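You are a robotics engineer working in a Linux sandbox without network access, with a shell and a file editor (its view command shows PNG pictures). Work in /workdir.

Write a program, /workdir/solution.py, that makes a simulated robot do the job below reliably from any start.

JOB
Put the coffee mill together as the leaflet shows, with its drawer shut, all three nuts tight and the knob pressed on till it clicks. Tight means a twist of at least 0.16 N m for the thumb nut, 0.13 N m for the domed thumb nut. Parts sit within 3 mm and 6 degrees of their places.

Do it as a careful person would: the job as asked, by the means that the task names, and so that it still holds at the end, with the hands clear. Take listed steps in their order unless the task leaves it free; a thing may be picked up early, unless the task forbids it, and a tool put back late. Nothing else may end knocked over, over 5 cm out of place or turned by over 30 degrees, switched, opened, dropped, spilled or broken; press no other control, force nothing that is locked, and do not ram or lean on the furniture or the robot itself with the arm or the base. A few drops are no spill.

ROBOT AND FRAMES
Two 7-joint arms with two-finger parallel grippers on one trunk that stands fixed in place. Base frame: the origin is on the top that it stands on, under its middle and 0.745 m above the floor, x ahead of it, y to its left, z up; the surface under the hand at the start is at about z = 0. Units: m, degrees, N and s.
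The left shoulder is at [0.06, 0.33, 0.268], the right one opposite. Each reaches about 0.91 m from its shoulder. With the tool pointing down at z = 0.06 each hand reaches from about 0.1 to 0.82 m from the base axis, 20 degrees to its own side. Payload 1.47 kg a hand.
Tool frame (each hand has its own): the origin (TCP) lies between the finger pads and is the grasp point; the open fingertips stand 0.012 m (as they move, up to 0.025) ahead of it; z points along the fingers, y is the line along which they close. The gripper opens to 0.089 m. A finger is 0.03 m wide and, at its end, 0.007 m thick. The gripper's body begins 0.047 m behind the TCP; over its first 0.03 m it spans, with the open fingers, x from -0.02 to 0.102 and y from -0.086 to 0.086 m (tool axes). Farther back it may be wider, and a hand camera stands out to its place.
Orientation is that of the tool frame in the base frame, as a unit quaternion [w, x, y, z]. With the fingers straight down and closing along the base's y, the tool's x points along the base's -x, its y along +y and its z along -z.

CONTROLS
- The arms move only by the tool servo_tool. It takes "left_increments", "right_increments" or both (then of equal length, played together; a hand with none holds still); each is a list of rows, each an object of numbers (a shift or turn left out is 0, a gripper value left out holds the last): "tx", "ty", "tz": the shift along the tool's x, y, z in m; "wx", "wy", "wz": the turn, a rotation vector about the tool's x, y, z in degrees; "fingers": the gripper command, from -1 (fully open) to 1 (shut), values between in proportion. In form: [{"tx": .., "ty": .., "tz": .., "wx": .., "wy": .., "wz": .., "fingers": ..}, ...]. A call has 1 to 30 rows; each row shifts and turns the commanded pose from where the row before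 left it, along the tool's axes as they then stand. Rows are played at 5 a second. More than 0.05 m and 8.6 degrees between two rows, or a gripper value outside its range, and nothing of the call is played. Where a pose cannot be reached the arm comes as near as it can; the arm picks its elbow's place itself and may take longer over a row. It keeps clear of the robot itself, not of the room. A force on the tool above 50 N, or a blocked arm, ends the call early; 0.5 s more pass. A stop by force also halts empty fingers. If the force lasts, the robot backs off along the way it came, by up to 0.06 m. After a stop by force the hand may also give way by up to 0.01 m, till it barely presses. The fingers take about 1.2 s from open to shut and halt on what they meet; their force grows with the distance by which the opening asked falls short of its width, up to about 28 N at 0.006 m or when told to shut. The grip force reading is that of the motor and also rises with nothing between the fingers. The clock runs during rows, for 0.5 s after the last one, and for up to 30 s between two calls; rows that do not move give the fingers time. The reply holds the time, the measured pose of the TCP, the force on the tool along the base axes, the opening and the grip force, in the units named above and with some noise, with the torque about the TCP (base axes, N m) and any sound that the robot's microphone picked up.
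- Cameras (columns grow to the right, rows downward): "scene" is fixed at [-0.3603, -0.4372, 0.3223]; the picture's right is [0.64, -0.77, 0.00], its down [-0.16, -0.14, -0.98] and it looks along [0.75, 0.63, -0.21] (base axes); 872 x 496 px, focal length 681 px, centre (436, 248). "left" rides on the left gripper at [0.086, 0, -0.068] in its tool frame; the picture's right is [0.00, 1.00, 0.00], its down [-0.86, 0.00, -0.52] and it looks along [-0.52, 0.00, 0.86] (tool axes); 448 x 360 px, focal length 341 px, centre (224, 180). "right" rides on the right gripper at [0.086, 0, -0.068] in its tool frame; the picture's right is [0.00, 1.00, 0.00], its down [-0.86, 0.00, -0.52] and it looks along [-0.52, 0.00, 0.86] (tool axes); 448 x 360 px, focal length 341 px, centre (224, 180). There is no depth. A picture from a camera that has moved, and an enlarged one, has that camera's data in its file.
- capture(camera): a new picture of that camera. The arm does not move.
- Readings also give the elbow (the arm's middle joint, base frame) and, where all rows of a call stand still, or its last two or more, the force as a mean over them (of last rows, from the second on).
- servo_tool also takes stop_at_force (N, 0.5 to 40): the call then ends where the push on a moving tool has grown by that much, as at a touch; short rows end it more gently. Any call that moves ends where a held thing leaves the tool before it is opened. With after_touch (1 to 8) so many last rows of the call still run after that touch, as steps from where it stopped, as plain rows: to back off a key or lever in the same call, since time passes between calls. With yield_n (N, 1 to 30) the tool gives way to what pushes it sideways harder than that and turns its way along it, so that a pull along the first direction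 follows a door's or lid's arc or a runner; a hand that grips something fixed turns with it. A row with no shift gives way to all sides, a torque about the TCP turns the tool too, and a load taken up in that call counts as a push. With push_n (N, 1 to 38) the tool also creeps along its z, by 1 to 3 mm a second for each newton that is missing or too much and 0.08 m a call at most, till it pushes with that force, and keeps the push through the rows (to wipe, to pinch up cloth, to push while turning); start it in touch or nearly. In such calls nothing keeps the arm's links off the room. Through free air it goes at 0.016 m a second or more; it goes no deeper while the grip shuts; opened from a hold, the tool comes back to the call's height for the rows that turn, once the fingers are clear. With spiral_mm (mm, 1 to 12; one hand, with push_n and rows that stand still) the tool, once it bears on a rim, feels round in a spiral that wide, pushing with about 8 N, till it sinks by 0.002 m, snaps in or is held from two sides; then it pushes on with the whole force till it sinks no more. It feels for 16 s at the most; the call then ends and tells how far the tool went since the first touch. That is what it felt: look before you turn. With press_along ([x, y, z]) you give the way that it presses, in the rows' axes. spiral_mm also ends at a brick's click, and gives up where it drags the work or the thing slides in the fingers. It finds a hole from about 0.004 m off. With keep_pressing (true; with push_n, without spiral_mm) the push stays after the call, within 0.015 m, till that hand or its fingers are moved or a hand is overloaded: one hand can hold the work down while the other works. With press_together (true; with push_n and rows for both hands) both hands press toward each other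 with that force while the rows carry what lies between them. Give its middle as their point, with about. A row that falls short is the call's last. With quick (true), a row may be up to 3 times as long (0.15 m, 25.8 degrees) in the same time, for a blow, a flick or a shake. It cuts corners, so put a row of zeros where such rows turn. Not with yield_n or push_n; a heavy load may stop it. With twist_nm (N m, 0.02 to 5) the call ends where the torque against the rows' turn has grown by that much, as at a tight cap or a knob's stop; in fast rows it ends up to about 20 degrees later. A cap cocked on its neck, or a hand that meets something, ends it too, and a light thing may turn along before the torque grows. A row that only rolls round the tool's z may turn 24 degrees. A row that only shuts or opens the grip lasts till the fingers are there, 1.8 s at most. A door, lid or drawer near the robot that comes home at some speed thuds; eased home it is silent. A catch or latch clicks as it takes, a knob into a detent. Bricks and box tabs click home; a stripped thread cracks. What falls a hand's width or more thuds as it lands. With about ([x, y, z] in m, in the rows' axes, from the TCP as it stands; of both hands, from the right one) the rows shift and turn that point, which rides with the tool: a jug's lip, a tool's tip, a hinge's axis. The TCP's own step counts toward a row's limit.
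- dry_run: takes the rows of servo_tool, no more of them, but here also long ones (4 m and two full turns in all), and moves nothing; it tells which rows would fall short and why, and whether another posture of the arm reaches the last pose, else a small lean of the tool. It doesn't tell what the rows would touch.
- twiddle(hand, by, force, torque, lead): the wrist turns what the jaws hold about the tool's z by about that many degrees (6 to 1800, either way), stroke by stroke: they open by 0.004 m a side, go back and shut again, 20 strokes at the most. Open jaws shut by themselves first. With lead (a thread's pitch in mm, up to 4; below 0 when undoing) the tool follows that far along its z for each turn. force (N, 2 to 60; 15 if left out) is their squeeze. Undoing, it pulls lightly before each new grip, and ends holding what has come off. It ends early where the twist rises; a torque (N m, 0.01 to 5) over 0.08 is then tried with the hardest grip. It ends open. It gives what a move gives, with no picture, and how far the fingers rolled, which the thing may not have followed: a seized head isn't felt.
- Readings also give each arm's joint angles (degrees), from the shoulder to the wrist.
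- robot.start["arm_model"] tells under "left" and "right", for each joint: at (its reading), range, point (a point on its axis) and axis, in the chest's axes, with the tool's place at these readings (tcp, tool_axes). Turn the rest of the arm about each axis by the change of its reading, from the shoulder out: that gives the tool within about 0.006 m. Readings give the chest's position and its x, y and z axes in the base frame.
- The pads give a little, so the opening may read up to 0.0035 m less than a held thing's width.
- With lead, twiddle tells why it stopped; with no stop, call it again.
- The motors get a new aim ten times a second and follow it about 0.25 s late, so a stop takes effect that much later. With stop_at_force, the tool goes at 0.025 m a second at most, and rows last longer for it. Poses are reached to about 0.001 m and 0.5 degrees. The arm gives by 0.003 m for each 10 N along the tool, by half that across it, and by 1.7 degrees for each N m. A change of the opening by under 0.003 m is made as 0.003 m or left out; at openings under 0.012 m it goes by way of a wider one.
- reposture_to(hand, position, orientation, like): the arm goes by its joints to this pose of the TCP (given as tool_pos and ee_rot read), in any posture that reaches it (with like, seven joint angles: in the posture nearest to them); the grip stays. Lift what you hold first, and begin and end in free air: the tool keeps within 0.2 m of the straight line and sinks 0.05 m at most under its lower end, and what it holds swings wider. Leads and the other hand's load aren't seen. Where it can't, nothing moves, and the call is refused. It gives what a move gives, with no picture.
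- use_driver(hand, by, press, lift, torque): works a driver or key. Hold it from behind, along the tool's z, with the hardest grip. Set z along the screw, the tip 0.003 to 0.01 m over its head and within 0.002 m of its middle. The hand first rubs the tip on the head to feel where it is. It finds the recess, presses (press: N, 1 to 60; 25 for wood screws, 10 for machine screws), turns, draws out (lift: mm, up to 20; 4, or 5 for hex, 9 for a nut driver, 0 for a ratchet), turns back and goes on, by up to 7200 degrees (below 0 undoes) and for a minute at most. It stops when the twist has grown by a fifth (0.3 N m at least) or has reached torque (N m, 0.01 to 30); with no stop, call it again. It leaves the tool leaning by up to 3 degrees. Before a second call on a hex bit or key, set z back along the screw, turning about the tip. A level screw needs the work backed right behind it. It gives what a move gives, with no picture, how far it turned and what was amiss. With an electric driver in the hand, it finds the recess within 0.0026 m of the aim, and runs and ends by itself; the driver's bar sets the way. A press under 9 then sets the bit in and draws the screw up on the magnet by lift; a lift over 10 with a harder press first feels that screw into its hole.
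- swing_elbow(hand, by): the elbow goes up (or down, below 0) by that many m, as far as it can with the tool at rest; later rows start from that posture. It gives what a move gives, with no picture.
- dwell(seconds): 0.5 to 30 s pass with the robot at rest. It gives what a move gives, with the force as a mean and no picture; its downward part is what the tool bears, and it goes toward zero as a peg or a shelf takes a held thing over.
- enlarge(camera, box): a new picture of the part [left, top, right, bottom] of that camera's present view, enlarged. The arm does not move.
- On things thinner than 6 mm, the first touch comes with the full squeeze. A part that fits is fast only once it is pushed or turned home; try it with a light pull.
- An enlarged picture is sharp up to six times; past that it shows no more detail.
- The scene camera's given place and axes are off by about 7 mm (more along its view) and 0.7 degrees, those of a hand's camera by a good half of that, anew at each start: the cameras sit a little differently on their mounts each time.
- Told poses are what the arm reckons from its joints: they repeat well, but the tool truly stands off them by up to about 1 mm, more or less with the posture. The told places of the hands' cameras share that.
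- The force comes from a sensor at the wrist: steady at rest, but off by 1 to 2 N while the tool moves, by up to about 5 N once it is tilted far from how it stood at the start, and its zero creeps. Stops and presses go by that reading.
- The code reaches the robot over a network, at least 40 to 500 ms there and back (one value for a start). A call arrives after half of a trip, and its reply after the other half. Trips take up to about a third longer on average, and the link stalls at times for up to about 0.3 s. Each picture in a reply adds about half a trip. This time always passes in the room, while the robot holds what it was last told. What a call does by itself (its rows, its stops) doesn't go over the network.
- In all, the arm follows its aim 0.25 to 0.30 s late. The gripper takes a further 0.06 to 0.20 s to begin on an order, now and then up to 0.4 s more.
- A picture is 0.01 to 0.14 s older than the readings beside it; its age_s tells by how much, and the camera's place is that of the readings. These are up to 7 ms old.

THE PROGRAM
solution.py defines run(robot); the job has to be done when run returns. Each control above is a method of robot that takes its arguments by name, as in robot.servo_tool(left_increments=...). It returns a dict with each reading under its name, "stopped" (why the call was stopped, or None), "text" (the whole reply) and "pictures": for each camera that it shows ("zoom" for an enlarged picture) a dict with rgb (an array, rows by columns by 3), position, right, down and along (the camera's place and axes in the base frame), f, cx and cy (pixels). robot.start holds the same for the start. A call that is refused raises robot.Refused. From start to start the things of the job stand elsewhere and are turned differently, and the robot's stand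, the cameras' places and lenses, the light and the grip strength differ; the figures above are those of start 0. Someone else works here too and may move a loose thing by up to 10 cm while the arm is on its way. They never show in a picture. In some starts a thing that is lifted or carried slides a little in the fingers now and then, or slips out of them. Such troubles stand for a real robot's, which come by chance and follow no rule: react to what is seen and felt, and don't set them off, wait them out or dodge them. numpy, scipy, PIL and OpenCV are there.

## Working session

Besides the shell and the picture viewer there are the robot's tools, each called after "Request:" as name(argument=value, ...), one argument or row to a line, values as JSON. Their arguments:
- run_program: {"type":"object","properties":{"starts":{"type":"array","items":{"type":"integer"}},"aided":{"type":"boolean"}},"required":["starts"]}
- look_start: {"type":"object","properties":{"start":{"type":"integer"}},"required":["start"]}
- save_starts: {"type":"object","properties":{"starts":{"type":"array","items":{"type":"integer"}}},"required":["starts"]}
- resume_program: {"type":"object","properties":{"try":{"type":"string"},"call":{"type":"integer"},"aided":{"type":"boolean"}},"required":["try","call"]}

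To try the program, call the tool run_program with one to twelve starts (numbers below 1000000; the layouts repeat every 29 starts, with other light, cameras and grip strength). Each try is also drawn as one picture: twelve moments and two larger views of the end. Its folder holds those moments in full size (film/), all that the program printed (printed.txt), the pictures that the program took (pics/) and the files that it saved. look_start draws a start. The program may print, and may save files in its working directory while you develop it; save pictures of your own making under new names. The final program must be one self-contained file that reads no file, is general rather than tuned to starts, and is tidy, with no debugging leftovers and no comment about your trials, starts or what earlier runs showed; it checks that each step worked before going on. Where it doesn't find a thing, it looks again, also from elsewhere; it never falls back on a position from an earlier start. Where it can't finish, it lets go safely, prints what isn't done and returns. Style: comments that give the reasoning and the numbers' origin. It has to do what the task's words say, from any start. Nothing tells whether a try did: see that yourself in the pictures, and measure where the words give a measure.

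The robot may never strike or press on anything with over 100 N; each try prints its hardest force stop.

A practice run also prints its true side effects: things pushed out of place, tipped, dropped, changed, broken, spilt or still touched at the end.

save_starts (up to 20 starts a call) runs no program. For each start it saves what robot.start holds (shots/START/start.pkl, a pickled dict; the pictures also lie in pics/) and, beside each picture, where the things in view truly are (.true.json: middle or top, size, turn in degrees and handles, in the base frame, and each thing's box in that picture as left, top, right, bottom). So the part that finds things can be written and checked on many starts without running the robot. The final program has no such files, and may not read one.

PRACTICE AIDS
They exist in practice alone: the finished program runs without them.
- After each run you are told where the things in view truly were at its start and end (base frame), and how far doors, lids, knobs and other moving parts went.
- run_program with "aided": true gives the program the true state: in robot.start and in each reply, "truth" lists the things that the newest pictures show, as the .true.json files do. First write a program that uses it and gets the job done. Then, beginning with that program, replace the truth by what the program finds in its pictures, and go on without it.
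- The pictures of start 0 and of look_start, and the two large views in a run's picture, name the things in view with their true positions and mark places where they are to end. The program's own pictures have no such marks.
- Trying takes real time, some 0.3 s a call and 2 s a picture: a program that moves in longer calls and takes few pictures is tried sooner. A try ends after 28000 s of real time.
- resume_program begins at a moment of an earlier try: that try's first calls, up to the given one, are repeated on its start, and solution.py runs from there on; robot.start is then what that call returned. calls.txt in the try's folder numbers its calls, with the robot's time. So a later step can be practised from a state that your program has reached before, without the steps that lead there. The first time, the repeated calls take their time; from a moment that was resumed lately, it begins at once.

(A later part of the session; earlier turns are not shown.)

```bash
cd /workdir && cat src/h_job.py
```

```text
# ---------------------------------------------------------------------------------------------
# The job.
# ---------------------------------------------------------------------------------------------
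CRANK_HEADING = -90.0  # in the mill's frame: along the bridge, to the right as seen from the drawer
TRIES = 12             # for each part; setting it down to take it anew counts as one
SNUG = 0.05            # N m: clear of a free thread's drag, and under the 0.08 from which twiddle grips hard
TIGHT = {NUT: 0.22, DOME: 0.19}  # N m: 0.06 over what is asked, for the sensor's drift
PITCH = {NUT: 1.0, DOME: 0.8}    # M6 and M5


class Job(Bench):
    def __init__(self, robot):
        super().__init__(robot)
        (self.drawer, self.spindle, _, self.hopper, self.bridge, *self.nuts, _, _, _,
         self.crank, self.dome, self.knob) = self.scene.parts
        self.finishes = {DRAWER: self.shut_drawer, NUT: self.tighten_nuts, DOME: self.tighten_dome, KNOB: self.press_knob}

    def in_mill(self, part):
        return inv(self.scene.case.pose) @ part.pose

    def squared(self, part):
        """The mill's axes at the origin of a round part, in that part's frame."""
        return turn(-rotvec(self.in_mill(part)))

    def crank_at(self, to):
        """The crank's pose when it lies level on the spindle with that heading in the mill's frame."""
        return self.spindle.pose @ self.squared(self.spindle) @ shift(z=89.6) @ turn(Z, to)

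    def seat_for(self, part):
        """The heights follow from the parts' sizes.  Each way begins clear above all that the part goes over."""
        case, shape = self.scene.case, part.shape
        taken = [other.due for other in self.scene.mill[1:] if other.shape is shape]

        def lowered(base, places, high, low, rest=0.0):
            return Seat(base, places, [(0, 0, high), (0, 0, low)], rest)

        if shape is DRAWER:
            # It is let go while the fingers on its sides are still clear of the case.
            return Seat(case, [shift(-CASE_HALF - 48.5, 0, PLINTH_TOP)], [(-53, 0, 20), (-53, 0, 1.2), (0, 0, 1.2)])
        if shape is SPINDLE:
            return lowered(case, any_way_round(shift(z=52.6)), 45, 17)
        if shape is RING:
            return lowered(case, any_way_round(shift(z=66.3)), 108, 28)
        if shape is HOPPER:
            return lowered(case, any_way_round(shift(z=CASE_TOP)), 95, 18)
        if shape is BRIDGE:
            return lowered(case, [shift(z=122) @ turn(Z, spin) for spin in (0, 180)], 55, 23)
        if shape is NUT:
            posts = [y for y in (-POST_Y, POST_Y) if not any(y * due[1, 3] > 0 for due in taken)]
            return lowered(case, [place for y in posts for place in any_way_round(shift(0, y, 130))], 38, 10, 6.0)
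        if shape is LID:
            # It has 1 mm of play toward the bridge and 1.3 mm in the hopper's rim, so it goes midway.
            sides = [spin for spin in (0, 180) if not any(turn(Z, spin)[0, 0] * due[0, 0] > 0 for due in taken)]
            midway = shift((self.in_mill(self.bridge) - self.in_mill(self.hopper))[0, 3] / 2, 0, 34.8)
            return lowered(self.hopper, [self.squared(self.hopper) @ midway @ turn(Z, spin) for spin in sides], 45, 19)
        if shape is WHEEL:
            return lowered(self.spindle, any_way_round(shift(z=77.4)), 50, 38)
        if shape is CRANK:
            # A loose crank sags, unless it lies along the bridge, where a thumb nut bears it.
            to = min((CRANK_HEADING, -CRANK_HEADING), key=lambda to: self.holder_for(to)[0] + 4 * (to != CRANK_HEADING))
            return lowered(self.spindle, [inv(self.spindle.pose) @ self.crank_at(to)], 38, 26)
        if shape is DOME:
            return lowered(self.spindle, any_way_round(shift(z=100.6)), 28, 10, 6.0)
        return lowered(self.crank, any_way_round(shift(CRANK_ARM, 0, 11)), 33, 11, 5.0)

    # ---- bringing a part to its seat ----

    def keep_off(self):
        """Nothing is set down where the drawer has yet to pass."""
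        if self.drawer.due is not None:
            return []
        seat = self.seat_for(self.drawer)
        return [(DRAWER, seat.pose(0, step)) for step in seat.way]

    def carry(self, part, seat, plan):
        hand = plan.hand
        if not hand.part:
            self.pick(part, plan)
        try:
            self.hover(hand, seat, plan.index)
        except Setback:
            part.failures.append((hand, seat.pose(plan.index) @ plan.grip))
            raise
        (self.slide_in if len(seat.way) > 2 else self.lower)(hand, seat, plan.index)
        self.let_go(hand)
        part.failures = []

    def bring(self, part):
        """Puts the part on the mill, or else does what makes that possible next time."""
        if part is self.crank and part.middle[2] < CASE_TOP and not any(hand.part for hand in self.hands):
            self.set_square()
        seat = self.seat_for(part)
        # An awkward grip, or one that has failed twice, is worse than setting the part down to take it anew.
        plan = len(part.failures) < 2 and best_plan(self.scene, self.hands, part, seat, 6.0)
        if not plan and not part.shifted:
            aside, moving = self.resting_plan(part, self.keep_off())
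            if moving and self.is_clear(part, seat):
                trace("setting down", aside.pose(moving.index)[:3, 3], tilt_of(aside.pose(moving.index)))
                self.carry(part, aside, moving)
                part.shifted = tilt_of(part.pose) < 20
                return
        plan = plan or best_plan(self.scene, self.hands, part, seat)
        if not plan:
            return self.make_room(part, seat)
        trace("to seat", part.name, round(plan.cost, 1), "tilt", round(angle((seat.pose(plan.index) @ plan.grip)[:3, 2], -Z)))
        part.shifted = False
        self.carry(part, seat, plan)
        part.due = inv(self.scene.case.pose) @ seat.base.pose @ seat.places[plan.index]

    def in_the_way(self, part, seat):
        sweep = seat.sweep(0, part.shape.skin[:700], 8) + 50 * Z
        loose = [other for other in self.scene.parts if other.pose is not None and other.due is None and other is not part]
        return [other for other in loose if gap(sweep, [(other.shape, shift(z=50) @ other.pose)]) < 18]

    def is_clear(self, part, seat):
        return not self.in_the_way(part, seat)

    def make_room(self, part, seat):
        """Sets aside what lies in the way to the seat, or else the part's nearest neighbour."""
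        loose = [other for other in self.scene.parts if other.pose is not None and other.due is None and other is not part]
        near = sorted((o for o in loose if norm(o.middle - part.middle) < 130), key=lambda o: norm(o.middle - part.middle))
        held = [hand.part for hand in self.hands if hand.part]
        for other in held or self.in_the_way(part, seat) + near:
            aside, moving = self.resting_plan(other, self.keep_off() + [(part.shape, part.pose)] * (other is not part))
            if moving:
                trace("making room", other.name, aside.pose(moving.index)[:3, 3])
                return self.carry(other, aside, moving)
        part.lose()
        raise Setback(f"no way was found to handle the {part.name}")

    def slide_in(self, hand, seat, index):
        """The drawer has 1.5 mm of headroom, so its height is found by setting its end on the plinth."""
        before, inward = seat.pose(index, seat.way[1]) @ inv(hand.hold), seat.base.pose[:3, 0]
        hand.align(shift(z=5) @ before)
        hand.feel(shift(z=-5) @ before, 2.5, 1.0)
        trace("plinth", (hand.pose - before)[:3, 3], hand.read("wrist_force"))
        start = shift(z=hand.pose[2, 3] + 1.0 - before[2, 3]) @ before
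        end = shift(-seat.way[1][0, 3] * inward) @ start
        hand.align(start)
        hand.feel(end, 4.0)
        trace("slid", (hand.pose - end)[:3, 3], hand.read("wrist_force"))
        if (end - hand.pose)[:3, 3] @ inward > 8:
            hand.part.failures.append((hand, end))
            hand.move(start, 5.0)
            raise Setback("the drawer doesn't go in")
        hand.feel(shift(z=-4) @ hand.pose, 2.5, 1.0)

    def measure_square(self):
        """How far the spindle has to be turned for its square to lie along the bridge."""
        spindle, blockers = self.spindle, self.scene.blockers(self.spindle)
        pictures = self.look_closer(apply(spindle.pose, SQUARE.middle), 14, blockers=blockers)
        poses = [fit(SQUARE, spindle.pose @ turn(Z, spin), pictures, (2, 1.2, 0.8, 0.5, 0.3, 0.2), (2, 2, 2, 0.1, 0.1, 20), blockers)
                 for spin in range(0, 90, 10)]
        sure, pose = max(((agreement(SQUARE, pose, pictures, blockers, 0.2), pose) for pose in poses), key=lambda f: f[0])
        trace("square", (pose - spindle.pose)[:3, 3], [(round(heading(p[:, 0]) % 90), round(agreement(SQUARE, p, pictures, blockers, 0.2), 2)) for p in poses], show=(pictures, [(SQUARE, pose)]))
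        if sure < 0.4:
            self.look_at_mill(self.hand_for(spindle.middle), spindle.middle, 60)
            raise Setback("the spindle's square wasn't made out")
        spindle.pose = pose
        return wrap(-heading(self.in_mill(spindle)[:, 0]), 90)

    def set_square(self):
        """The crank has 10 degrees of play on the square, so half of that is near enough."""
        for _ in range(3):
            by = self.measure_square()
            if abs(by) < 5:
                return
            grip = self.spindle.pose @ shift(z=93) @ DOWN @ shift(z=-tip_ahead(6.6))
            tools = [grip @ turn(Z, spin) for spin in (0, 90, 180, 270)]
            hand, (above, tool, _) = self.begin([[t @ shift(z=-30), t, t @ turn(Z, -by)] for t in tools], 20, [self.spindle])
            hand.align(above)
            hand.feel(tool, 5.0, 5.0)
            hand.align(tool)
            hand.open_to(0)
            hand.move(hand.pose @ turn(Z, -by))
            hand.open_to(20)
            hand.move(hand.pose @ shift(z=-STAND_OFF), step=12.0)
            self.spindle.pose = self.spindle.pose @ turn(Z, by)
        raise Setback("the spindle's square doesn't stay as it is turned")

    # ---- work with an empty hand ----

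    def best_way(self, ways, opening, touched, hands=None, also=()):
        """Of several ways (lists of tool poses) for an empty hand the best, as its cost, the hand and the way."""
        solids, points = self.scene.solids(*touched) + list(also), hull(round(opening))
        options = [(max(map(hand.strain, way)), hand, way) for way in ways for hand in hands or self.hands]
        best = (np.inf, None, None)
        for cost, hand, way in sorted(options, key=lambda option: option[0]):
            if cost < best[0]:
                sweep = np.vstack([apply(p, points) for a, b in zip(way, way[1:]) for p in between(a, b, 10)])
                cost += tightness(gap(sweep, solids, 5))
                if cost < best[0] and all(hand.plain_posture(pose) is not None for pose in way):
                    best = cost, hand, way
        return best

    def begin(self, ways, opening, touched, hands=None):
        """Brings a hand to the start of the best of the ways."""
        _, hand, way = self.best_way(ways, opening, touched, hands)
        if not hand:
            raise Setback(f"no hand can get at the {touched[0].name}")
        if not hands:
            self.park(self.other(hand))
        hand.open_to(opening)
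        self.travel(hand, way[0])
        return hand, way

    def shut_drawer(self, drawer):
        """Pushes on the drawer's knob with the edge of the shut fingers."""
        case = self.scene.case
        drawer.due = shift(-CASE_HALF, 0, PLINTH_TOP)
        out, inward = -CASE_HALF - (inv(case.pose) @ drawer.pose)[0, 3], case.pose[:3, 0]
        knob = case.pose @ drawer.due @ shift(-23.8, 0, 21.4)
        ways = []
        for lean, spin in itertools.product((0, -15, -30), (0, 180)):
            tool = knob @ turn(Y, lean) @ shift(-16) @ turn(Z, spin) @ DOWN @ shift(z=(-3 if lean else 8) - tip_ahead(0))
            ways.append([shift(along * inward) @ tool for along in (-out - 10, 2.0)])
        hand, (_, end) = self.begin(ways, 0, [drawer])
        hand.feel(end, 10.0)
        trace("pushed", hand.name, hand.pose[:3, 3] - end[:3, 3], hand.read("wrist_force"))
        drawer.pose = shift(min(0.0, (hand.pose - end)[:3, 3] @ inward + 2.0) * inward) @ case.pose @ drawer.due
        hand.move(shift(-8 * inward) @ hand.pose, step=8.0)
        hand.move(shift(-10 * inward + 70 * Z) @ hand.pose)
        hand.open_to(FULL_OPEN)
        return None

    def turning_ways(self, nut):
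        """The fingers come down to the foot of the knurl, and turn by up to 120 degrees either way."""
        site = nut.sites[0]
        grip = shift(nut.pose[:3, 3]) @ site.pose @ shift(z=site.band / 2 + (1.0 if nut.shape is NUT else -1.5) - tip_ahead(site.width))
        return [[tool @ shift(z=-STAND_OFF), tool, tool @ turn(Z, 120), tool, tool @ turn(Z, -120)] for tool in any_way_round(grip)]

    def screw_down(self, nut, torque, hands=None):
        """Turns the nut till the twist has risen to that torque."""
        pitch = PITCH[nut.shape]
        hand, way = self.begin(self.turning_ways(nut), nut.sites[0].width + 13, [nut], hands)
        pictures, = self.look_sideways(hand, [(nut.middle, 22)])
        sure, pose = self.measure(nut, pictures, (3, 3, 3, 4, 4, 0.01))
        trace("before turning", round(sure, 2), (inv(self.scene.case.pose @ nut.due) @ pose)[:3, 3], round(tilt_of(pose), 1), show=(pictures, [(nut.shape, pose)]))
        if sure < 0.4 or norm((pose - nut.pose)[:2, 3]) > 3 or tilt_of(pose) > 12:
            hand.move(hand.pose @ shift(z=-20))
            self.inspect(nut)
            raise Setback(f"the {nut.name} isn't where it was")
        tool = shift(apply(pose, nut.shape.middle) - nut.middle) @ way[1]
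        nut.pose = pose
        hand.move(tool @ shift(z=-STAND_OFF), step=15.0)
        hand.feel(tool, 5.0, 5.0)
        turns, sunk, stopped = (self.in_mill(nut) - nut.due)[2, 3] / pitch + 2.5, 0.0, ""
        while turns > 0 and "torque asked" not in stopped:
            # The hand drifts by a few tenths of a mm in each turn, so it is set right after every second one.
            hand.align(shift(z=-sunk) @ tool)
            reply = hand.call("twiddle", hand=hand.name, by=720.0, lead=pitch, torque=torque)
            stopped, sunk = reply["stopped"] or "", (tool - hand.pose)[2, 3]
            turns -= 1 if stopped else 2
            trace("twiddle", reply["stopped"], (hand.pose - tool)[:3, 3], round(hand.roll(hand.pose)), hand.opening, hand.read("wrist_force"), [l for l in reply["text"].split("truth")[0].split("\n") if l.startswith(("fingers", "strokes", "sound"))], truth_of(nut.name))
        nut.pose = shift(z=-min(sunk, (self.in_mill(nut) - nut.due)[2, 3])) @ nut.pose
        hand.move(hand.pose @ shift(z=-STAND_OFF), step=12.0)
        if "torque asked" not in stopped:
            raise Setback(f"the {nut.name} didn't get tight")
        return hand

    def tighten_nuts(self, nut):
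        """A nut that is tightened alone tips the bridge up, so the first is only run down till the second is tight."""
        first, second = self.nuts
        if nut is first:
            return self.screw_down(nut, SNUG)
        self.inspect(second, self.screw_down(second, TIGHT[NUT]))
        hand = self.screw_down(first, TIGHT[NUT])
        self.inspect(first, hand)
        return hand

    def measure_crank(self):
        """The heading of the crank on the mill.  It may have been turned any way."""
        blockers = self.scene.blockers(self.crank, self.knob if self.knob.due is not None else None)
        pictures = self.look_closer(self.crank_at(0)[:3, 3], 92, blockers=[])
        self.measure_case(pictures, self.crank, self.knob)
        poses = sorted((self.crank_at(to) for to in range(0, 360, 3)),
                       key=lambda pose: -scan(CRANK, pose, np.zeros((1, 3)), pictures, 2.0, blockers)[0])
        sure, pose = settle(CRANK, poses[:4], pictures, blockers, (3, 3, 3, 4, 4, 6))
        trace("crank", round(sure, 2), heading((inv(self.scene.case.pose) @ pose)[:, 0]), tilt_of(pose), truth_of("crank"), show=(pictures, [(CRANK, pose)]))
        if sure < 0.35:
            raise Setback("the crank wasn't made out")
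        self.crank.pose = pose
        if self.knob.due is not None:
            self.knob.pose = pose @ shift(CRANK_ARM, 0, 11)
        return heading(self.in_mill(self.crank)[:, 0])

    def point_crank(self):
        """Turns the crank to its heading with the fingers loosely astride its arm."""
        for _ in range(4):
            by = wrap(CRANK_HEADING - self.measure_crank())
            if abs(by) < 2.5:
                return
            ways = []
            for spin, total in itertools.product((0, 180), (by, by - np.copysign(360, by))):
                # The fingers have 1.2 mm of play each side, which is 1.2 degrees at their outer edges.
                arc = np.linspace(0, total + np.copysign(1.2, total), int(abs(total) / 8) + 2)
                fork = shift(41, 0, 4.5) @ turn(Z, spin) @ DOWN @ shift(z=-tip_ahead(14))
                tools = [self.crank_at(CRANK_HEADING - by + t) @ fork for t in arc]
                ways.append([tools[0] @ shift(z=-STAND_OFF), *tools])
            hand, way = self.begin(ways, 20, [self.crank, self.knob])
            hand.align(way[0])
            hand.feel(way[1], 5.0, 5.0)
            hand.open_to(14)
            hand.servo(rows_along([hand.pose, *way[1:]]) + [{}, {}], stop_at_force=8.0)
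            hand.open_to(20)
            hand.move(hand.pose @ shift(z=-STAND_OFF), step=12.0)
        raise Setback("the crank doesn't stay as it is turned")

    def holder_for(self, to):
        """The cost, the hand, its way and its opening for stopping the crank when that has this heading.

        The fingers stand astride the crank's end or, shut, in its way.  They lean far over, so that
        the other hand has room to turn.
        """
        dome = Thing("", DOME, self.crank_at(to) @ shift(z=11), self.dome.sites)
        turning, options = self.turning_ways(dome), [(np.inf, None, None, 0)]
        swept = [(PALM, way[1]) for way in turning[::2]]
        for hand in self.hands:
            strain, turner, way = self.best_way(turning, 34, [self.dome, self.crank], [self.other(hand)])
            if not turner:
                continue
            other_arm = KDTree(turner.joints.bones(turner.plain_posture(way[0])))

            def arms_apart(tool):
                angles = hand.plain_posture(tool) if hand.strain(tool) < np.inf else None
                return angles is not None and other_arm.query(hand.joints.bones(angles))[0].min() > 155

            for bearings, depth, opening in (((0, -15, 15), 9, 18.5), ((-90, -70, -110), -10, 0)):
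                tools = [self.crank_at(to) @ shift(CRANK_ARM, 0, 7) @ turn(Z, bearing) @ turn(Y, lean) @ turn(Z, spin) @ DOWN
                         @ shift(z=depth - tip_ahead(opening)) for bearing in bearings for lean in (55, 66, 78) for spin in (0, 180)]
                ways = [[tool @ shift(z=-30), tool] for tool in filter(arms_apart, tools)]
                cost, _, way = self.best_way(ways, opening, [self.crank], [hand], swept)
                options.append((strain + cost, hand, way, opening))
        return min(options, key=lambda option: option[0])

    def tighten_dome(self, dome):
        """The spindle would turn along with the nut, so the other hand stops the crank."""
        cost, holder, way, opening = self.holder_for(self.measure_crank())
        if cost == np.inf:
            raise Setback("no hand can hold the crank")
        trace("holding", cost, holder.name, opening)
        self.park(self.other(holder))
        holder.open_to(opening and opening + 7)
        self.travel(holder, way[0])
        try:
            holder.align(way[0])
            holder.feel(way[1], 5.0, 5.0)
            holder.open_to(opening)
            hand = self.screw_down(dome, TIGHT[DOME], [self.other(holder)])
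        finally:
            holder.open_to(opening and opening + 7)
            holder.move(holder.pose @ shift(z=-50), step=12.0)
            self.park(holder)
        return hand

    def press_knob(self, knob):
        """Presses with the shut fingers, harder and harder, till it clicks."""
        top = shift(knob.pose[:3, 3]) @ shift(z=KNOB.high[2]) @ DOWN @ shift(z=PAD_END - tip_ahead(0))
        hand, (_, end) = self.begin([[tool @ shift(z=-15), tool @ shift(z=4)] for tool in any_way_round(top)], 0, [knob])
        hand.feel(end, 3.0, 2.0)
        trace("on knob", (hand.pose - top)[:3, 3], truth_of("knob"))
        for force in (12.0, 22.0, 30.0, 38.0):
            reply = hand.servo([{}] * 10, push_n=force)
            trace("pressed", force, reply["stopped"], (hand.pose - top)[:3, 3], hand.read("wrist_force"), [l for l in reply["text"].split("truth")[0].split("\n") if not l.startswith(("left", "right", "chest"))], truth_of("knob"))
            clicked = "click" in reply["text"]
            if clicked:
                break
        hand.move(end @ shift(z=-STAND_OFF), step=8.0)
        hand.open_to(FULL_OPEN)
        knob.pose = self.crank.pose @ shift(CRANK_ARM, 0, 11)
        if not clicked:
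            raise Setback("the knob didn't click")
        return hand

    # ---- checking ----

    def misfit(self, part):
        """How far the part is from its place: the shift of its middle in the mill's frame, and the angle."""
        pose, due, middle = self.in_mill(part), part.due, part.shape.middle
        if part in (self.crank, self.knob):
            due = turn(Z, heading(apply(pose, middle)) - heading(apply(due, middle))) @ due
        return apply(pose, middle) - apply(due, middle), apart(pose, due)[1] if part.shape.period else tilt_of(pose)

    def inspect(self, part, hand=None):
        """Makes sure by pictures that the part sits in its place.  Before it is taken off, a second look is taken."""
        radius = part.shape.radius + 10
        for near in ([True] if hand else []) + [False]:
            if near:
                pictures = self.look_at_mill(hand, part.middle, radius)
            else:
                point = apply(part.pose, (-10, 0, 25)) if part is self.drawer else part.middle
                both = self.look_closer(point, (radius, 130), hand, self.scene.blockers(part))
                self.measure_case(both[1::2])
                pictures = both[::2]
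            sure, part.pose = self.measure(part, pictures, (3, 3, 3, 4, 4, 4))
            off, turned = self.misfit(part)
            trace("inspect", part.name, round(sure, 2), off, round(turned, 1), truth_of(part.name), show=(pictures, [(part.shape, part.pose)]))
            # A crank sags till its nut is tight.
            if sure > 0.4 and norm(off) < 2.5 + (part is self.crank) and turned < 4.5:
                return
        if sure <= 0.4:
            part.lose()
        elif part.shape not in self.finishes or norm(off[1:] if part is self.drawer else off[:2]) > 3:
            part.due = None
        raise Setback(f"the {part.name} doesn't sit right")

    def fit_part(self, part):
        """One try at a step of the leaflet.  Tells whether it is done."""
        if part.pose is None:
            self.look_for(part, self.scene.case.middle if part.missed_at is None else part.missed_at)
        if part.due is None:
            self.bring(part)
        if part.due is None:
            return False
        hand = min(self.hands, key=lambda hand: norm(hand.pose[:3, 3] - part.middle))
        self.inspect(part, self.finishes[part.shape](part) if part.shape in self.finishes else hand)
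        if part in (self.dome, self.knob):
            self.point_crank()
        return True

    def assemble(self):
        """Takes the steps in order.  If a part has come off again, it goes back to that step."""
        tries = collections.Counter()
        while todo := [part for part in self.scene.parts if not part.done]:
            part = todo[0]
            tries[part] += 1
            if tries[part] > TRIES:
                return
            try:
                part.done = self.fit_part(part)
                checkpoint(self, part)
            except (Setback, self.hands[0].robot.Refused) as setback:
                print(f"Trying again, as {setback}.")
            for part in self.scene.parts:
                part.done &= part.due is not None

    def stand_clear(self):
        """Sets down what is still held, and takes both hands out of the way."""
        for hand in sorted(self.hands, key=lambda hand: hand.pose[2, 3], reverse=True):
            with contextlib.suppress(Setback, hand.robot.Refused):
                if hand.part:
                    part = hand.part
                    aside, moving = self.resting_plan(part, [])
                    if moving:
                        self.carry(part, aside, moving)
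                    else:
                        hand.feel(shift(z=-lowest(part.shape, part.pose) - 3) @ hand.pose, 4.0, 5.0)
                        self.let_go(hand)
            with contextlib.suppress(Setback, hand.robot.Refused):
                self.park(hand)


def run(robot):
    job = Job(robot)
    for _ in range(3):
        try:
            job.get_bearings()
        except (Setback, robot.Refused) as setback:
            print(f"Looking again, as {setback}.")
        else:
            checkpoint(job, None)
            job.assemble()
            break
    job.stand_clear()
    left = [part.name for part in job.scene.parts if not part.done]
    print("Not fitted: " + ", ".join(left) + "." if left else "The mill is put together.")
```

```bash
cd /workdir && cat dev/dv.py dev/full.py dev/build.py tmp/lg.py tmp/ed1.py tmp/d2.py tmp/pl4.py; ls runs
```

```text
"""dev helpers: loads src pieces into one namespace"""
import glob,pickle,sys,json,time,os
_ns=globals()
for _f in sorted(glob.glob('/workdir/src/*.py')):
    exec(compile(open(_f).read(),_f,'exec'),_ns)
sys.path.insert(0,'/workdir/tmp')
from m2 import tile
np.set_printoptions(precision=2,suppress=True,linewidth=170)
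def toolpose(s,h):
    q=s[h+'_ee_rot']; T=shift(np.array(s[h+'_tool_pos'])*1000); T[:3,:3]=Rotation.from_quat([*q[1:],q[0]]).as_matrix(); return T
def overlay(pic,items,k=2,flip=True,most=900,gain=1.0,crop=None):
    im=cv2.resize(np.clip(pic.rgb[:,:,::-1]*gain,0,255).astype(np.uint8),None,fx=k,fy=k,interpolation=cv2.INTER_CUBIC)
    for sh,po in items:
        _,px,_=outline(sh,po,pic,most)
        for u,v in px: 
            a,b=int(round((u+.5)*k-.5)),int(round((v+.5)*k-.5))
            im[b,a]=(0,255,0)
            if k>1.4: im[b,a-1]=(0,255,0)
    if crop is not None:
        c=pic.project(crop[0])*k; r=int(crop[1]*pic.scale(crop[0])*k)
        im=cv2.resize(cv2.getRectSubPix(im,(2*r,2*r),(float(c[0]),float(c[1]))),(crop[2],crop[2]),interpolation=cv2.INTER_AREA)
    return im[::-1,::-1].copy() if flip else im
def show(ims,n,f='/workdir/tmp/m.png'): cv2.imwrite(f,tile(list(ims),n))
def label(im,t):
    for i,l in enumerate(str(t).split('\n')): cv2.putText(im,l,(3,13+14*i),0,.42,(0,255,255),1)
    return im
from scipy.spatial import cKDTree
def shapefit(make,P,groups,free=None,reaches=(3,2,1.2,.8,.6,.5,.4),mounts=None,slack=(10,10,10,20,20,20),cell=.5,most=700,verbose=True,psig=3):
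    """groups: list of [pose, pictures, (slack)]; mounts: dict key->4x4 to be refined (pictures have .key)"""
    P=dict(P); free=list(P) if free is None else free; keys=list(mounts or {})
    ng=len(groups); n=len(free)+6*ng+6*len(keys)
    firsts=[g[0].copy() for g in groups]
    for reach in reaches:
        S=Shape(*make(P),cell=cell)
        L0=np.concatenate([p.lines() for p in make(P)])
        cnt=np.ceil(norm(L0[:,1]-L0[:,0],axis=1)/(2.5*cell)).astype(int); sh=np.concatenate([(np.arange(k)+.5)/k for k in cnt])[:,None]
        def dense(L): L=np.repeat(L,cnt,0); return L[:,0]+sh*(L[:,1]-L[:,0])
        D0=dense(L0); tree=cKDTree(D0); dD=[]
        for k in free:
            L1=np.concatenate([p.lines() for p in make({**P,k:P[k]+.001})]); dD.append((dense(L1)-D0)/.001)
        R,O,W=[],[],[]
        prior=np.zeros(n); pull=np.zeros(n); prior[:len(free)]=1/psig**2
        for gi,g in enumerate(groups):
            pose,pics=g[:2]; mid=apply(pose,S.middle); o=len(free)+6*gi
            prior[o:o+6]=1/np.array(g[2] if len(g)>2 else slack,float)**2
            pull[o:o+6]=prior[o:o+6]*np.r_[apply(firsts[gi],S.middle)-mid,rotvec(firsts[gi]@inv(pose))]
            for p in pics:
                x,d,off,c=match(S,pose,p,reach,most)
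                if not len(x): continue
                r=np.zeros((len(x),n)); idx=tree.query(apply(inv(pose),x))[1]
                for j in range(len(free)): r[:,j]=((dD[j][idx]@pose[:3,:3].T)*d).sum(1)
                r[:,o:o+6]=motion_rows(x,d,mid)
                if keys:
                    m=len(free)+6*ng+6*keys.index(p.key); A=p.pose[:3,:3]
                    r[:,m:m+6]=-motion_rows((x-p.eye)@A,d@A,np.zeros(3))
                R.append(r);O.append(off);W.append(c)
        prior[len(free)+6*ng:]=np.tile([1/25]*3+[1]*3,len(keys))
        R,O,W=map(np.concatenate,(R,O,W))
        st=solve(R,O,W/(2*reach)**2,np.diag(prior),pull,.4*reach)
        for j,k in enumerate(free): P[k]+=st[j]
        for gi,g in enumerate(groups):
            s=st[len(free)+6*gi:][:6]; g[0]=shift(s[:3])@spun(g[0],apply(g[0],S.middle),s[3:])
        for ki,k in enumerate(keys):
            s=st[len(free)+6*ng+6*ki:][:6]; mounts[k]=mounts[k]@shift(s[:3])@turn(s[3:])
        if keys:
            for g in groups:
                for p in g[1]: p.set_mount(mounts[p.key])
    if verbose:
        print({k:round(float(v),2) for k,v in P.items()}); e=np.abs(O-R@st)
        print('median resid',np.median(e[W>.5]).round(3),'clear',W.mean().round(2))
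        for g in groups: print(' pose',g[0][:3,3],rotvec(g[0]))
        for k in keys: print(' mount',k,mounts[k][:3,3],rotvec(mounts[k]))
    return P,Shape(*make(P),cell=cell)

def load(run,mounts=None):
    L=pickle.load(open(f'/workdir/runs/{run}/log.pkl','rb')); out=[]
    for e in L:
        t=dict(rgb=cv2.imdecode(e['rgb'],1),f=e['f'],cx=e['centre'][0]+.5,cy=e['centre'][1]+.5,position=e['told'][:3,3]/1000,right=e['told'][:3,0],down=e['told'][:3,1],along=e['told'][:3,2])
        p=Picture(t,e['tool'],(mounts or {}).get(e['hand'],np.eye(4)),fingers(e['tool'],e['opening'])); p.name,p.key,p.opening,p.c=e['name'],e['hand'],e['opening'],e.get('c'); out.append(p)
    return out
def truth(s):
    T={}
    for f in glob.glob(f'/workdir/shots/{s%29}/pics/*.true.json'):
        for t in json.load(open(f))['things']: T[t['name'],tuple(t['centre'])]=t
    return list(T.values())
RUNS=sorted(d.split('/')[-2] for d in glob.glob('/workdir/runs/009*/log.pkl')+glob.glob('/workdir/runs/010*/log.pkl'))
NAMES={'grounds drawer':DRAWER,'burr spindle':SPINDLE,'burr ring':RING,'copper hopper':HOPPER,'bridge bar':BRIDGE,'half lid':LID,'notched wheel':WHEEL,'mill crank':CRANK,'thumb nut':NUT,'crank knob':KNOB,'domed thumb nut':DOME}
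def tilt(T): return angle(T[:3,2],Z)
_T={'n':0,'robot':None}
def trace(*a,show=None):
    rb=_T['robot']; tag=''
    if show is not None and rb is not None:
        _T['n']+=1; tag=f"[v{_T['n']}]"
        ims=[overlay(p,show[1],1,most=350) for p in show[0]]; cv2.imwrite(f"v{_T['n']}.jpg",tile(ims,len(ims)))
    print(f"#{rb.n}" if rb else '',*[round(float(x),2) if isinstance(x,(float,np.floating)) else np.round(x,1) if isinstance(x,np.ndarray) else x for x in a],tag,flush=True)
class Counted:
    def __init__(s,robot,n=0): s._r=robot; s.n=n; s.start=robot.start; s.Refused=robot.Refused; _T['robot']=s; s.last=s.truth=None
    def __getattr__(s,k):
        f=getattr(s._r,k)
        def g(**kw):
            s.n+=1; a={x:(f'{len(y)} rows' if x.endswith('increments') else y) for x,y in kw.items()}
            try: s.last=r=f(**kw)
            except s.Refused as e:
                open('log.txt','a').write(f'#{s.n} {k} {a} REFUSED {e}\n'); raise
            if r.get('truth'): s.truth={i:x for i,x in enumerate(r['truth'])}
            t=r.get('text',''); t=t[:t.find('truth')] if 'truth' in t else t
            open('log.txt','a').write(f'#{s.n} {k} {a} stopped={r.get("stopped")} | '+t.replace('\n',' | ')+'\n'); return r
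        return g
def save(b,name):
    sc=b.scene; kind=lambda t:[k for k in('BOARD','HOLDER','BATTENS') if _ns[k] is t.shape][0]
    st=dict(done=[p.done for p in sc.parts],arm_model=_T['robot'].start['arm_model'],wide={k:_T['robot'].start['pictures'][k] for k in('left','right')},parts=[(p.pose,p.due) for p in sc.parts],case=sc.case.pose,leaflet=sc.leaflet.pose,boards=[(kind(t),t.pose) for t in sc.boards],bare=sc.bare,cloth=getattr(sc,'cloth',None),
      hands=[{k:(sc.parts.index(v) if k=='part' and v else v) for k,v in vars(h).items() if k not in('robot','readings','joints')} for h in b.hands],readings={k:v for k,v in b.hands[0].readings.items() if k!='pictures'})
    b.hands[0].servo([{}]); n=_T['robot'].n
    pickle.dump(st,open(f'state_{name}.pkl','wb')); print(f'=== saved {name} at call {n}  t={b.hands[0].readings["t"]} cpu={time.process_time():.0f}',flush=True)
def restore(robot,path,cls,start):
    st=pickle.load(open(path,'rb')); s0=pickle.load(open(f'/workdir/shots/{start%29}/start.pkl','rb'))
    robot.start={**s0,**st['readings'],**{k:v for k,v in robot.start.items() if k!='pictures' and v is not None}}; robot.start['pictures']=st.get('wide') or s0['pictures']
    if 'arm_model' in st: robot.start['arm_model']=st['arm_model']
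    b=cls(robot); sc=b.scene
    for p,d in zip(sc.parts,st.get('done',())): p.done=d
    for p,(T,f) in zip(sc.parts,st['parts']): p.pose,p.due=T,(None if f is False else f)
    sc.case.pose,sc.leaflet.pose,sc.bare=st['case'],st['leaflet'],st['bare']; sc.boards=[Thing(k,_ns[k],T) for k,T in st['boards']]
    if st.get('cloth') is not None: sc.cloth=st['cloth']
    for h,d in zip(b.hands,st['hands']):
        vars(h).update(d); h.part=sc.parts[d['part']] if d['part'] is not None else None
    return b
def report(b):
    for p in b.scene.parts: print(p.name,'MISSING' if p.pose is None else (p.middle.round().tolist(),round(tilt_of(p.pose))),end='; ')
    print([ (t.pose[:2,3].round().tolist(),t.shape is HOLDER) for t in b.scene.boards[1::2]],None if b.scene.leaflet.pose is None else b.scene.leaflet.pose[:2,3])
def runpic(f,mount=np.eye(4),opening=FULL_OPEN,wood=None):
    j=json.load(open(f[:-4]+'.json')); j['rgb']=cv2.imread(f)[:,:,::-1].copy()
    p=Picture(j,None,mount,(),wood); p.tool=p.told@inv(CAMERA); p.blockers=fingers(p.tool,opening); p.file=f; return p
def runsurvey(run,state='found'):
    st=pickle.load(open(f'/workdir/runs/{run}/state_{state}.pkl','rb')); P=[]
    for h in st['hands']:
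        P+=[runpic(f,h['mount'],wood=h['wood']) for f in sorted(glob.glob(f'/workdir/runs/{run}/pics/*_{h["name"]}.png'))[1:9]]
    return P,st
def logpics(run):
    """pictures of a run with call number, hand and opening, matched to log.txt"""
    d=glob.glob(f'/workdir/runs/{run}*')[0]; import re
    files=[f for f in sorted(glob.glob(d+'/pics/*.png'),key=lambda f:int(os.path.basename(f).split('_')[0])) if not os.path.basename(f).startswith('000')]
    ev=[]; op={'left':FULL_OPEN,'right':FULL_OPEN}
    for l in open(d+'/log.txt'):
        for h in op:
            m=re.search(h+r'_gripper_width: ([-0-9.]+)',l)
            if m: op[h]=float(np.clip(1000*float(m.group(1)),0,FULL_OPEN))
        m=re.match(r"#(\d+) (capture|enlarge) \{'camera': '(\w+)'",l)
        if m and 'REFUSED' not in l: ev.append((int(m.group(1)),m.group(3),op.get(m.group(3))))
    return {n:(f,h,o) for (n,h,o),f in zip(ev,files[-len(ev):])}
def getpics(run,calls,st):
    L=logpics(run); H={h['name']:h for h in st['hands']}; out=[]
    for n in calls:
        if n in L:
            f,h,o=L[n]; p=runpic(f,H[h]['mount'],o,H[h]['wood']); p.key=h; p.n=n; p.f0=p.f; out.append(p)
    return out

def truth_of(name):
    rb=_T['robot']; out=[]
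    for t in (getattr(rb,'truth',None) or {}).values():
        if name.split()[-1] in t['name'] or 'case' in t['name']: out.append((t['name'].split()[-1],[round(1000*x) for x in t['centre']],t.get('yaw',t.get('turn'))))
    return out

def checkpoint(b,part):
    if _T['robot'] is None: return
    import resource
    if part is None: report(b)
    if part is None or part.done:
        save(b,'found' if part is None else f's{b.scene.parts.index(part)}'); print('real',round(time.time()-_T.setdefault('t0',time.time())),'MB',resource.getrusage(0).ru_maxrss//1024,flush=True)
_T['t0']=time.time()
import os; os.environ['OMP_NUM_THREADS']=os.environ['OPENBLAS_NUM_THREADS']='1'
import sys; sys.path.insert(0,'/workdir/dev')
import dv
dv.cv2.setNumThreads(1)
def run(robot):
    dv.run(dv.Counted(robot)); print('real',round(dv.time.time()-dv._T['t0']))
"""concatenates src into one file, without dev hooks"""
import glob,ast,sys,re
out=[]
for f in sorted(glob.glob('/workdir/src/*.py')):
    s=open(f).read(); lines=s.split('\n'); drop=set()
    for node in ast.walk(ast.parse(s)):
        if isinstance(node,ast.Expr) and isinstance(node.value,ast.Call) and getattr(node.value.func,'id','') in('trace','checkpoint'):
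            drop|=set(range(node.lineno-1,node.end_lineno))
    out.append('\n'.join(l for i,l in enumerate(lines) if i not in drop).strip('\n'))
s='\n\n\n'.join(out)+'\n'; ast.parse(s)
open(sys.argv[1] if len(sys.argv)>1 else '/workdir/solution.py','w').write(s); print(len(s.split('\n')),'lines')
import sys,re
run,a,b=sys.argv[1],int(sys.argv[2]),int(sys.argv[3])
import glob
for l in open(glob.glob(f'/workdir/runs/{run}*/log.txt')[0]):
    n=int(l.split()[0][1:])
    if not a<=n<=b: continue
    head,_,rest=l.partition(' | '); h='left' if 'left' in head else 'right'
    if 'enlarge' in head or 'capture' in head: continue
    f=[x.strip() for x in rest.split(' | ')]
    keep=[x.replace(h+'_','') for x in f if x.startswith(('t:',)+tuple(h+'_'+k for k in('tool_pos','wrist_force','wrist_torque','gripper_w')+(('joint',) if len(sys.argv)>4 else ())))]
    other=[x for x in f if not re.match(r'(t:|left|right|chest|$)',x)]
    print(head.replace('_increments','').replace('stopped=None','')[:200],*keep,*other)
import re
def sub(f,a,b,n=1):
    s=open(f).read(); assert s.count(a)>=1,(f,a); open(f,'w').write(s.replace(a,b,n))
def between(f,a,b,new):
    s=open(f).read(); i=s.index(a); j=s.index(b,i) if b else len(s); open(f,'w').write(s[:i]+new+s[j:])
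import sys; sys.path.insert(0,'/workdir/dev')
from dv import *
class R:
    start={}; Refused=Exception
b=restore(R,'runs/025_start3/state_s8.pkl',Job,3)
w=b.scene.parts[9]; seat=b.seat_for(w); h=b.hands[1]
p=best_plan(b.scene,[h],w,seat,30)
def put(h,T,op):
    r=h.readings; r[h.name+'_tool_pos']=T[:3,3]/1000; r[h.name+'_ee_rot']=np.roll(Rotation.from_matrix(T[:3,:3]).as_quat(),1); r[h.name+'_gripper_width']=op/1000; r[h.name+'_joint angles']=h.plain_posture(T)
put(b.hands[0],b.hands[0].parking,30)
T=shift(z=20)@p.start@p.grip; put(h,T,33.5); h.part=w; h.hold=inv(p.grip)
goal=seat.pose(p.index,seat.way[0])@p.grip
pts,sol=h.points(),b.round_about(h)
print([gap(apply(e,pts),sol) for e in (T,goal)], T[:3,3],goal[:3,3],twist_of(T),twist_of(goal))
for up,post,over in b.routes(h,goal):
    across=[h.joints.forward(a+t*(c-a)) for a,c in zip(post,post[1:]) for t in np.linspace(0,1,int(norm(c-a)/4)+2)]
    print(up[2,3].round(),[[round(gap(apply(q,pts),sol)) for q in seg] for seg in (between(T,up,18),across,between(over,goal,18))])
import sys; sys.path.insert(0,'/workdir/dev')
from dv import *
class R:
    start={}; Refused=Exception
b=restore(R,'runs/019_start7/state_foundb.pkl',Job,7)
def tp(s,name):
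    t=[t for t in truth(s) if name in t['name']][0]; return shift(1000*t['centre'][0],1000*t['centre'][1])@turn(Z,t.get('yaw',t.get('turn'))+90)
Lrel=inv(tp(7,'leaflet'))@b.scene.leaflet.pose
for part in b.scene.parts[:-3]:
    seat=b.seat_for(part); part.pose=seat.base.pose@seat.places[0]; part.due=inv(b.scene.case.pose)@part.pose
for p in b.scene.parts[-3:]: p.pose=None
b.scene.boards=[]
for s in range(29):
    b.scene.move_mill(tp(s,'case')@shift(8)); b.scene.leaflet.pose=tp(s if any('leaflet' in t['name'] for t in truth(s)) else 7,'leaflet')@Lrel
    t=time.time(); out=[]
    for to in(-90,90):
        c,h,way,o=b.holder_for(to); out.append((round(c,1),h and h.name,o,way and (round(angle(way[1][:3,2],-Z)),round(heading(way[1][:3,2])),'camup' if way[1][2,0]>0 else 'camdown')))
    print(s,b.scene.case.pose[:2,3].round(),round(heading(b.scene.case.pose[:,0])),*out,round(time.time()-t,1))
003_start11
004_start11
005_start3
006_start1
007_start3
008_start3
009_start0
009_start2
010_start1
010_start14
010_start19
010_start23
010_start25
010_start26
010_start27
010_start9
011_start0
012_start0
013_start7
014_start7
015_start7
016_start7
017_start7
018_start7
019_start7
020_start7
021_start7
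022_start7
023_start7
024_start7
025_start0
025_start1
025_start3
025_start7
```

```bash
cd /workdir && ls runs/025_start*/ | head -100 | tr '\n' ' '; echo; cat runs/025_start3/printed.txt | cut -c1-260 | tail -120
```

```text
runs/025_start0/: calls.txt film film.png log.txt pics printed.txt solution.py state_found.pkl state_s0.pkl v1.jpg v10.jpg v11.jpg v12.jpg v13.jpg v14.jpg v15.jpg v16.jpg v17.jpg v18.jpg v19.jpg v2.jpg v20.jpg v21.jpg v22.jpg v23.jpg v24.jpg v3.jpg v4.jpg v5.jpg v6.jpg v7.jpg v8.jpg v9.jpg  runs/025_start1/: calls.txt film film.png log.txt pics printed.txt solution.py state_found.pkl state_s0.pkl state_s1.pkl state_s2.pkl state_s3.pkl state_s4.pkl state_s5.pkl state_s6.pkl v1.jpg v10.jpg v100.jpg v101.jpg v102.jpg v103.jpg v104.jpg v11.jpg v12.jpg v13.jpg v14.jpg v15.jpg v16.jpg v17.jpg v18.jpg v19.jpg v2.jpg v20.jpg v21.jpg v22.jpg v23.jpg v24.jpg v25.jpg v26.jpg v27.jpg v28.jpg v29.jpg v3.jpg v30.jpg v31.jpg v32.jpg v33.jpg v34.jpg v35.jpg v36.jpg v37.jpg v38.jpg v39.jpg v4.jpg v40.jpg v41.jpg v42.jpg v43.jpg v44.jpg v45.jpg v46.jpg v47.jpg v48.jpg v49.jpg 
#454 base 0.77 [-0.  -0.4 -0. ] [v41]
#455 in hand 0.73 [-0.  -0.3 -0.4] [-0.1 -0.7  0.5] [v42]
#461 in hand 0.65 [-0.5 -0.1 -0.3] [-0.2 -0.6  0.1] [v43]
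#466 fed True [ 0.9  0.4 19.9] 
#468 in hand 0.62 [-0.1 -0.2 -0.2] [-0.5 -0.5 -0. ] [v44]
#473 felt round [0.  1.3 0. ] [ 0.5  1.6 20.4] [ 0.  -0.5 -1.2] 
#477 felt round [-0.  -1.3  0. ] [ 0.2 -0.8 20.2] [ 0.  -0.4  0.6] 
#483 felt round [1.3 0.  0. ] [ 1.7  0.7 -0.1] [-0.4 -0.7  0.7] 
#497 case 0.82 [ 0.2  0.3 -0. ] 0.1 [v45]
#497 inspect bridge bar 0.81 [ 0.2  0.6 -0.2] 0.0 [('case', [340, 90, 71], -90.0), ('bar', [348, 91, 126], -90.0)] [v46]
=== saved s4 at call 498  t=664.5 cpu=57
real 772 MB 415
#498 to seat thumb nut 0.9 tilt 0 
#498 plan thumb nut right 0.9 tilt 1 grip [-0.   0.  28.9] 14 
#510 before pick 0.88 [ 0.1 -0.7 -0.2] 0.0 [v47]
#514 gripped False 23.5 23.2 [0.  0.  0.4] 
#515 in hand 0.93 [ 0.3 -0.6 -0.1] [-1.2  0.8  0.1] [v48]
#519 in hand 0.92 [-1.9 -0.3 -0.8] [-0.   0.2  0. ] [v49]
#531 case 0.76 [ 0.8 -0.4  0.6] -0.08 [v50]
#531 base 0.74 [-0.  -0.1  0. ] [v51]
#532 in hand 0.94 [-0.6 -0.2  0.5] [ 0.4 -0.2  0. ] [v52]
#538 in hand 0.94 [-0.5 -0.3  0.5] [ 0.5 -0.3  0. ] [v53]
#543 fed True [-0.1 -0.3  0.2] 
#555 before turning 0.86 [0.2 0.9 6.3] 0.0 [v54]
#558 twiddle None [ 0.4 -1.1 -2.8] 120 35.6 [ 0.1  0.  -0.4] ['fingers rolled: 720.0', 'strokes: 7'] [('case', [340, 90, 71], -90.0), ('nut', [348, 35, 141], 117.0), ('nut', [225, -102, 17], -124.0), ('nut', [337, -102, 20], -34.0)] 
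#560 twiddle None [ 0.2 -1.6 -4.2] -58 35.6 [ 0.1 -0.3 -0.4] ['fingers rolled: 720.0', 'strokes: 6'] [('case', [340, 90, 71], -90.0), ('nut', [348, 35, 139], 119.0), ('nut', [225, -102, 17], -124.0), ('nut', [337, -102, 20], -34.0)] 
#565 twiddle None [ 0.6 -1.  -5.8] -58 35.6 [-0.2 -0.1  0.1] ['fingers rolled: 720.0', 'strokes: 7'] [('case', [340, 90, 71], -90.0), ('nut', [348, 35, 137], 120.0), ('nut', [225, -102, 17], -124.0), ('nut', [337, -102, 20], -34.0)] 
#570 twiddle the twist at the wrist rose to the torque asked for [ 0.9 -1.2 -6.4] -18 35.6 [-0.5  0.2 -0.2] ['fingers rolled: 177.0', 'strokes: 3'] [('case', [340, 90, 71], -90.0), ('nut', [348, 35, 136], -78.0), ('nut', [225, -102, 17], -124.0), ('nut', [337,
#581 case 0.73 [-0.2 -0.6 -0.4] -0.11 [v55]
#581 inspect thumb nut 0.88 [ 0.4 -0.3 -0.1] 0.0 [('case', [340, 90, 71], -90.0), ('nut', [348, 35, 136], -78.0), ('nut', [225, -102, 17], -124.0), ('nut', [337, -102, 20], -34.0)] [v56]
=== saved s5 at call 582  t=965.1 cpu=69
real 1303 MB 415
#582 to seat thumb nut 0.9 tilt 0 
#582 plan thumb nut right 0.9 tilt 2 grip [-0.   0.  28.9] 14 
#594 before pick 0.87 [ 0.2 -0.6  0. ] 0.0 [v57]
#602 gripped False 23.5 23.2 [0.1 0.2 0.2] 
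#603 in hand 0.94 [ 0.1 -0.9 -0.1] [-1.2  0.7  0. ] [v58]
#607 in hand 0.95 [-2.  -0.3 -0.6] [ 0.5 -0.2 -0. ] [v59]
#619 case 0.83 [0.1 0.9 0.2] 0.05 [v60]
#619 base 0.81 [0.  0.1 0.1] [v61]
#620 in hand 0.94 [-0.9  0.1  0.5] [ 0.6 -0.2  0. ] [v62]
#626 in hand 0.95 [-0.6  0.2  0.5] [ 0.8 -0.2 -0. ] [v63]
#631 fed True [ 0.1 -0.3 -0.1] 
#642 before turning 0.88 [-0.3  0.9  5.5] 0.0 [v64]
#649 twiddle None [ 0.6  0.  -2.3] -59 35.6 [-0.1  0.1 -0.2] ['fingers rolled: 720.0', 'strokes: 5'] [('case', [340, 90, 71], -90.0), ('nut', [348, 35, 136], -78.0), ('nut', [348, 145, 141], 68.0), ('nut', [337, -102, 20], -34.0)] 
#654 twiddle None [ 1.  -0.3 -5.4] -33 35.1 [0.1 0.4 0. ] ['fingers rolled: 720.0', 'strokes: 6'] [('case', [340, 90, 71], -90.0), ('nut', [348, 35, 136], -78.0), ('nut', [348, 145, 139], 70.0), ('nut', [337, -102, 20], -34.0)] 
#659 twiddle the twist at the wrist rose to the torque asked for [ 1.  -0.6 -6.3] -128 36.5 [0.1 0.2 0.2] ['fingers rolled: 237.0', 'strokes: 3'] [('case', [340, 90, 71], -90.0), ('nut', [348, 35, 137], -78.0), ('nut', [348, 145, 138], 156.0), ('nut', [337, -1
#670 case 0.85 [-0.1 -0.2 -0. ] -0.09 [v65]
#670 inspect thumb nut 0.86 [ 0.3 -0.   1.4] 0.0 [('case', [340, 90, 71], -90.0), ('nut', [348, 35, 137], -78.0), ('nut', [348, 145, 138], 156.0), ('nut', [337, -102, 20], -34.0)] [v66]
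#680 before turning 0.86 [ 0.1  0.9 -0.1] 0.0 [v67]
#687 twiddle the twist at the wrist rose to the torque asked for [ 1.2 -0.1  0.6] 103 36.5 [0.  0.4 0. ] ['fingers rolled: 15.0', 'strokes: 2'] [('case', [340, 90, 71], -90.0), ('nut', [348, 35, 137], -77.0), ('nut', [348, 145, 138], 157.0), ('nut', [337, -102
#698 case 0.7 [-1.  -0.8 -0. ] 0.08 [v68]
#698 inspect thumb nut 0.87 [ 0.1  0.2 -0.3] 0.0 [('case', [340, 90, 71], -90.0), ('nut', [348, 35, 137], -77.0), ('nut', [348, 145, 138], 157.0), ('nut', [337, -102, 20], -34.0)] [v69]
#708 case 0.73 [ 0.4 -0.1 -0.2] -0.18 [v70]
#708 inspect thumb nut 0.46 [ 0.7 -0.6  1.1] 0.0 [('case', [340, 90, 71], -90.0), ('nut', [348, 35, 137], -77.0), ('nut', [348, 145, 138], 157.0), ('nut', [337, -102, 20], -34.0)] [v71]
=== saved s6 at call 709  t=1264.7 cpu=79
real 1839 MB 415
#709 to seat half lid 0.7 tilt 0 
#709 plan half lid right 0.7 tilt 0 grip [33.  -0.  38.9] 14 
#721 before pick 0.8 [ 0.4  0.4 -0.1] 0.0 [v72]
#729 gripped False 14.0 13.8 [ 0.1 -0.2  0.1] 
#730 in hand 0.7 [ 0.2 -0.3 -0.2] [ 1.2 -0.2  2. ] [v73]
#734 in hand 0.72 [ 0.2 -0.1  0.1] [-1.1  3.1  0.8] [v74]
#748 case 0.71 [0.4 1.2 0. ] 0.17 [v75]
#748 base 0.85 [ 0.2 -0.5  0.4] [v76]
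#749 in hand 0.73 [-0.  -0.   0.1] [-0.2 -0.2 -0.5] [v77]
#755 in hand 0.75 [-0.1 -0.  -0.1] [-0.6 -0.1 -0.7] [v78]
#760 fed True [0.2 0.5 5.7] 
#762 in hand 0.71 [-0.1 -0.1  0.1] [ 0.1 -0.2  0.1] [v79]
#767 felt round [0.  1.3 0. ] [-0.3  1.9  5.9] [ 0.2  0.  -0.3] 
#770 felt round [-0.  -1.3  0. ] [ 0.4 -0.6 -1. ] [ 0.4 -0.3 -0.1] 
#782 case 0.72 [0.  0.  0.2] 0.01 [v80]
#782 inspect half lid 0.8 [-0.   0.1  0.4] 0.7 [('case', [340, 90, 71], -90.0), ('lid', [378, 91, 129], -90.0), ('lid', [498, -235, 20], -27.0)] [v81]
=== saved s7 at call 783  t=1356.2 cpu=84
real 1953 MB 415
#783 to seat half lid 1.0 tilt 0 
#783 plan half lid right 1.0 tilt 15 grip [33.  -0.  38.9] 14 
#794 before pick 0.85 [0.3 0.3 0.5] 14.7 [v82]
#802 gripped False 14.0 13.8 [ 0.8 -0.1 -0.3] 
#803 in hand 0.67 [-0.  -0.1  0.4] [0.7 1.2 1.1] [v83]
#809 in hand 0.66 [ 0.9  0.1 -0.8] [ 0.2  0.2 -2. ] [v84]
#821 case 0.76 [-0.2 -0.5 -0.7] -0.07 [v85]
#821 base 0.82 [ 0.1 -0.6  0. ] [v86]
#822 in hand 0.73 [ 0.6  0.2 -0.6] [-1.4 -1.7 -2.6] [v87]
#828 in hand 0.75 [ 0.4  0.  -0.4] [ 0.3 -0.5 -0.4] [v88]
#830 fed True [0.3 0.6 1.6] 
#844 case 0.78 [-0.2 -0.   0.5] -0.01 [v89]
#844 inspect half lid 0.74 [0.9 1.3 0. ] 1.1 [('case', [340, 90, 71], -90.0), ('lid', [378, 91, 129], -90.0), ('lid', [320, 92, 129], 89.0)] [v90]
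=== saved s8 at call 845  t=1424.6 cpu=88
real 2041 MB 415
#845 to seat notched wheel 2.4 tilt 0 
#845 plan notched wheel left 2.4 tilt 0 grip [-0.   0.  26.8] 14 
#858 before pick 0.85 [ 0.2 -0.8  0.6] 0.0 [v91]
#866 gripped False 33.5 33.2 [0.1 0.3 0. ] 
#867 in hand 0.92 [ 0.1 -0.8 -0. ] [-0.2  0.   0.1] [v92]
Trying again, as the left hand has no free way.
#868 to seat notched wheel 0.1 tilt 0 
Trying again, as the left hand has no free way.
#868 setting down [332. 280.  10.] 0.0 
Trying again, as the left hand has no free way.
#868 setting down [332. 280.  10.] 0.0 
Trying again, as the left hand has no free way.
#868 setting down [332. 280.  10.] 0.0 
Trying again, as the left hand has no free way.
#868 setting down [332. 280.  10.] 0.0 
Trying again, as the left hand has no free way.
#868 setting down [332. 280.  10.] 0.0 
Trying again, as the left hand has no free way.
#868 setting down [332. 280.  10.] 0.0 
Trying again, as the left hand has no free way.
#868 setting down [332. 280.  10.] 0.0 
Trying again, as the left hand has no free way.
#868 setting down [332. 280.  10.] 0.0 
Trying again, as the left hand has no free way.
#868 setting down [332. 280.  10.] 0.0 
Trying again, as the left hand has no free way.
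#868 setting down [ 148. -148.    0.] 0.0 
Trying again, as the left hand has no free way.
Not fitted: notched wheel, crank, domed nut, knob.
real 2089
```

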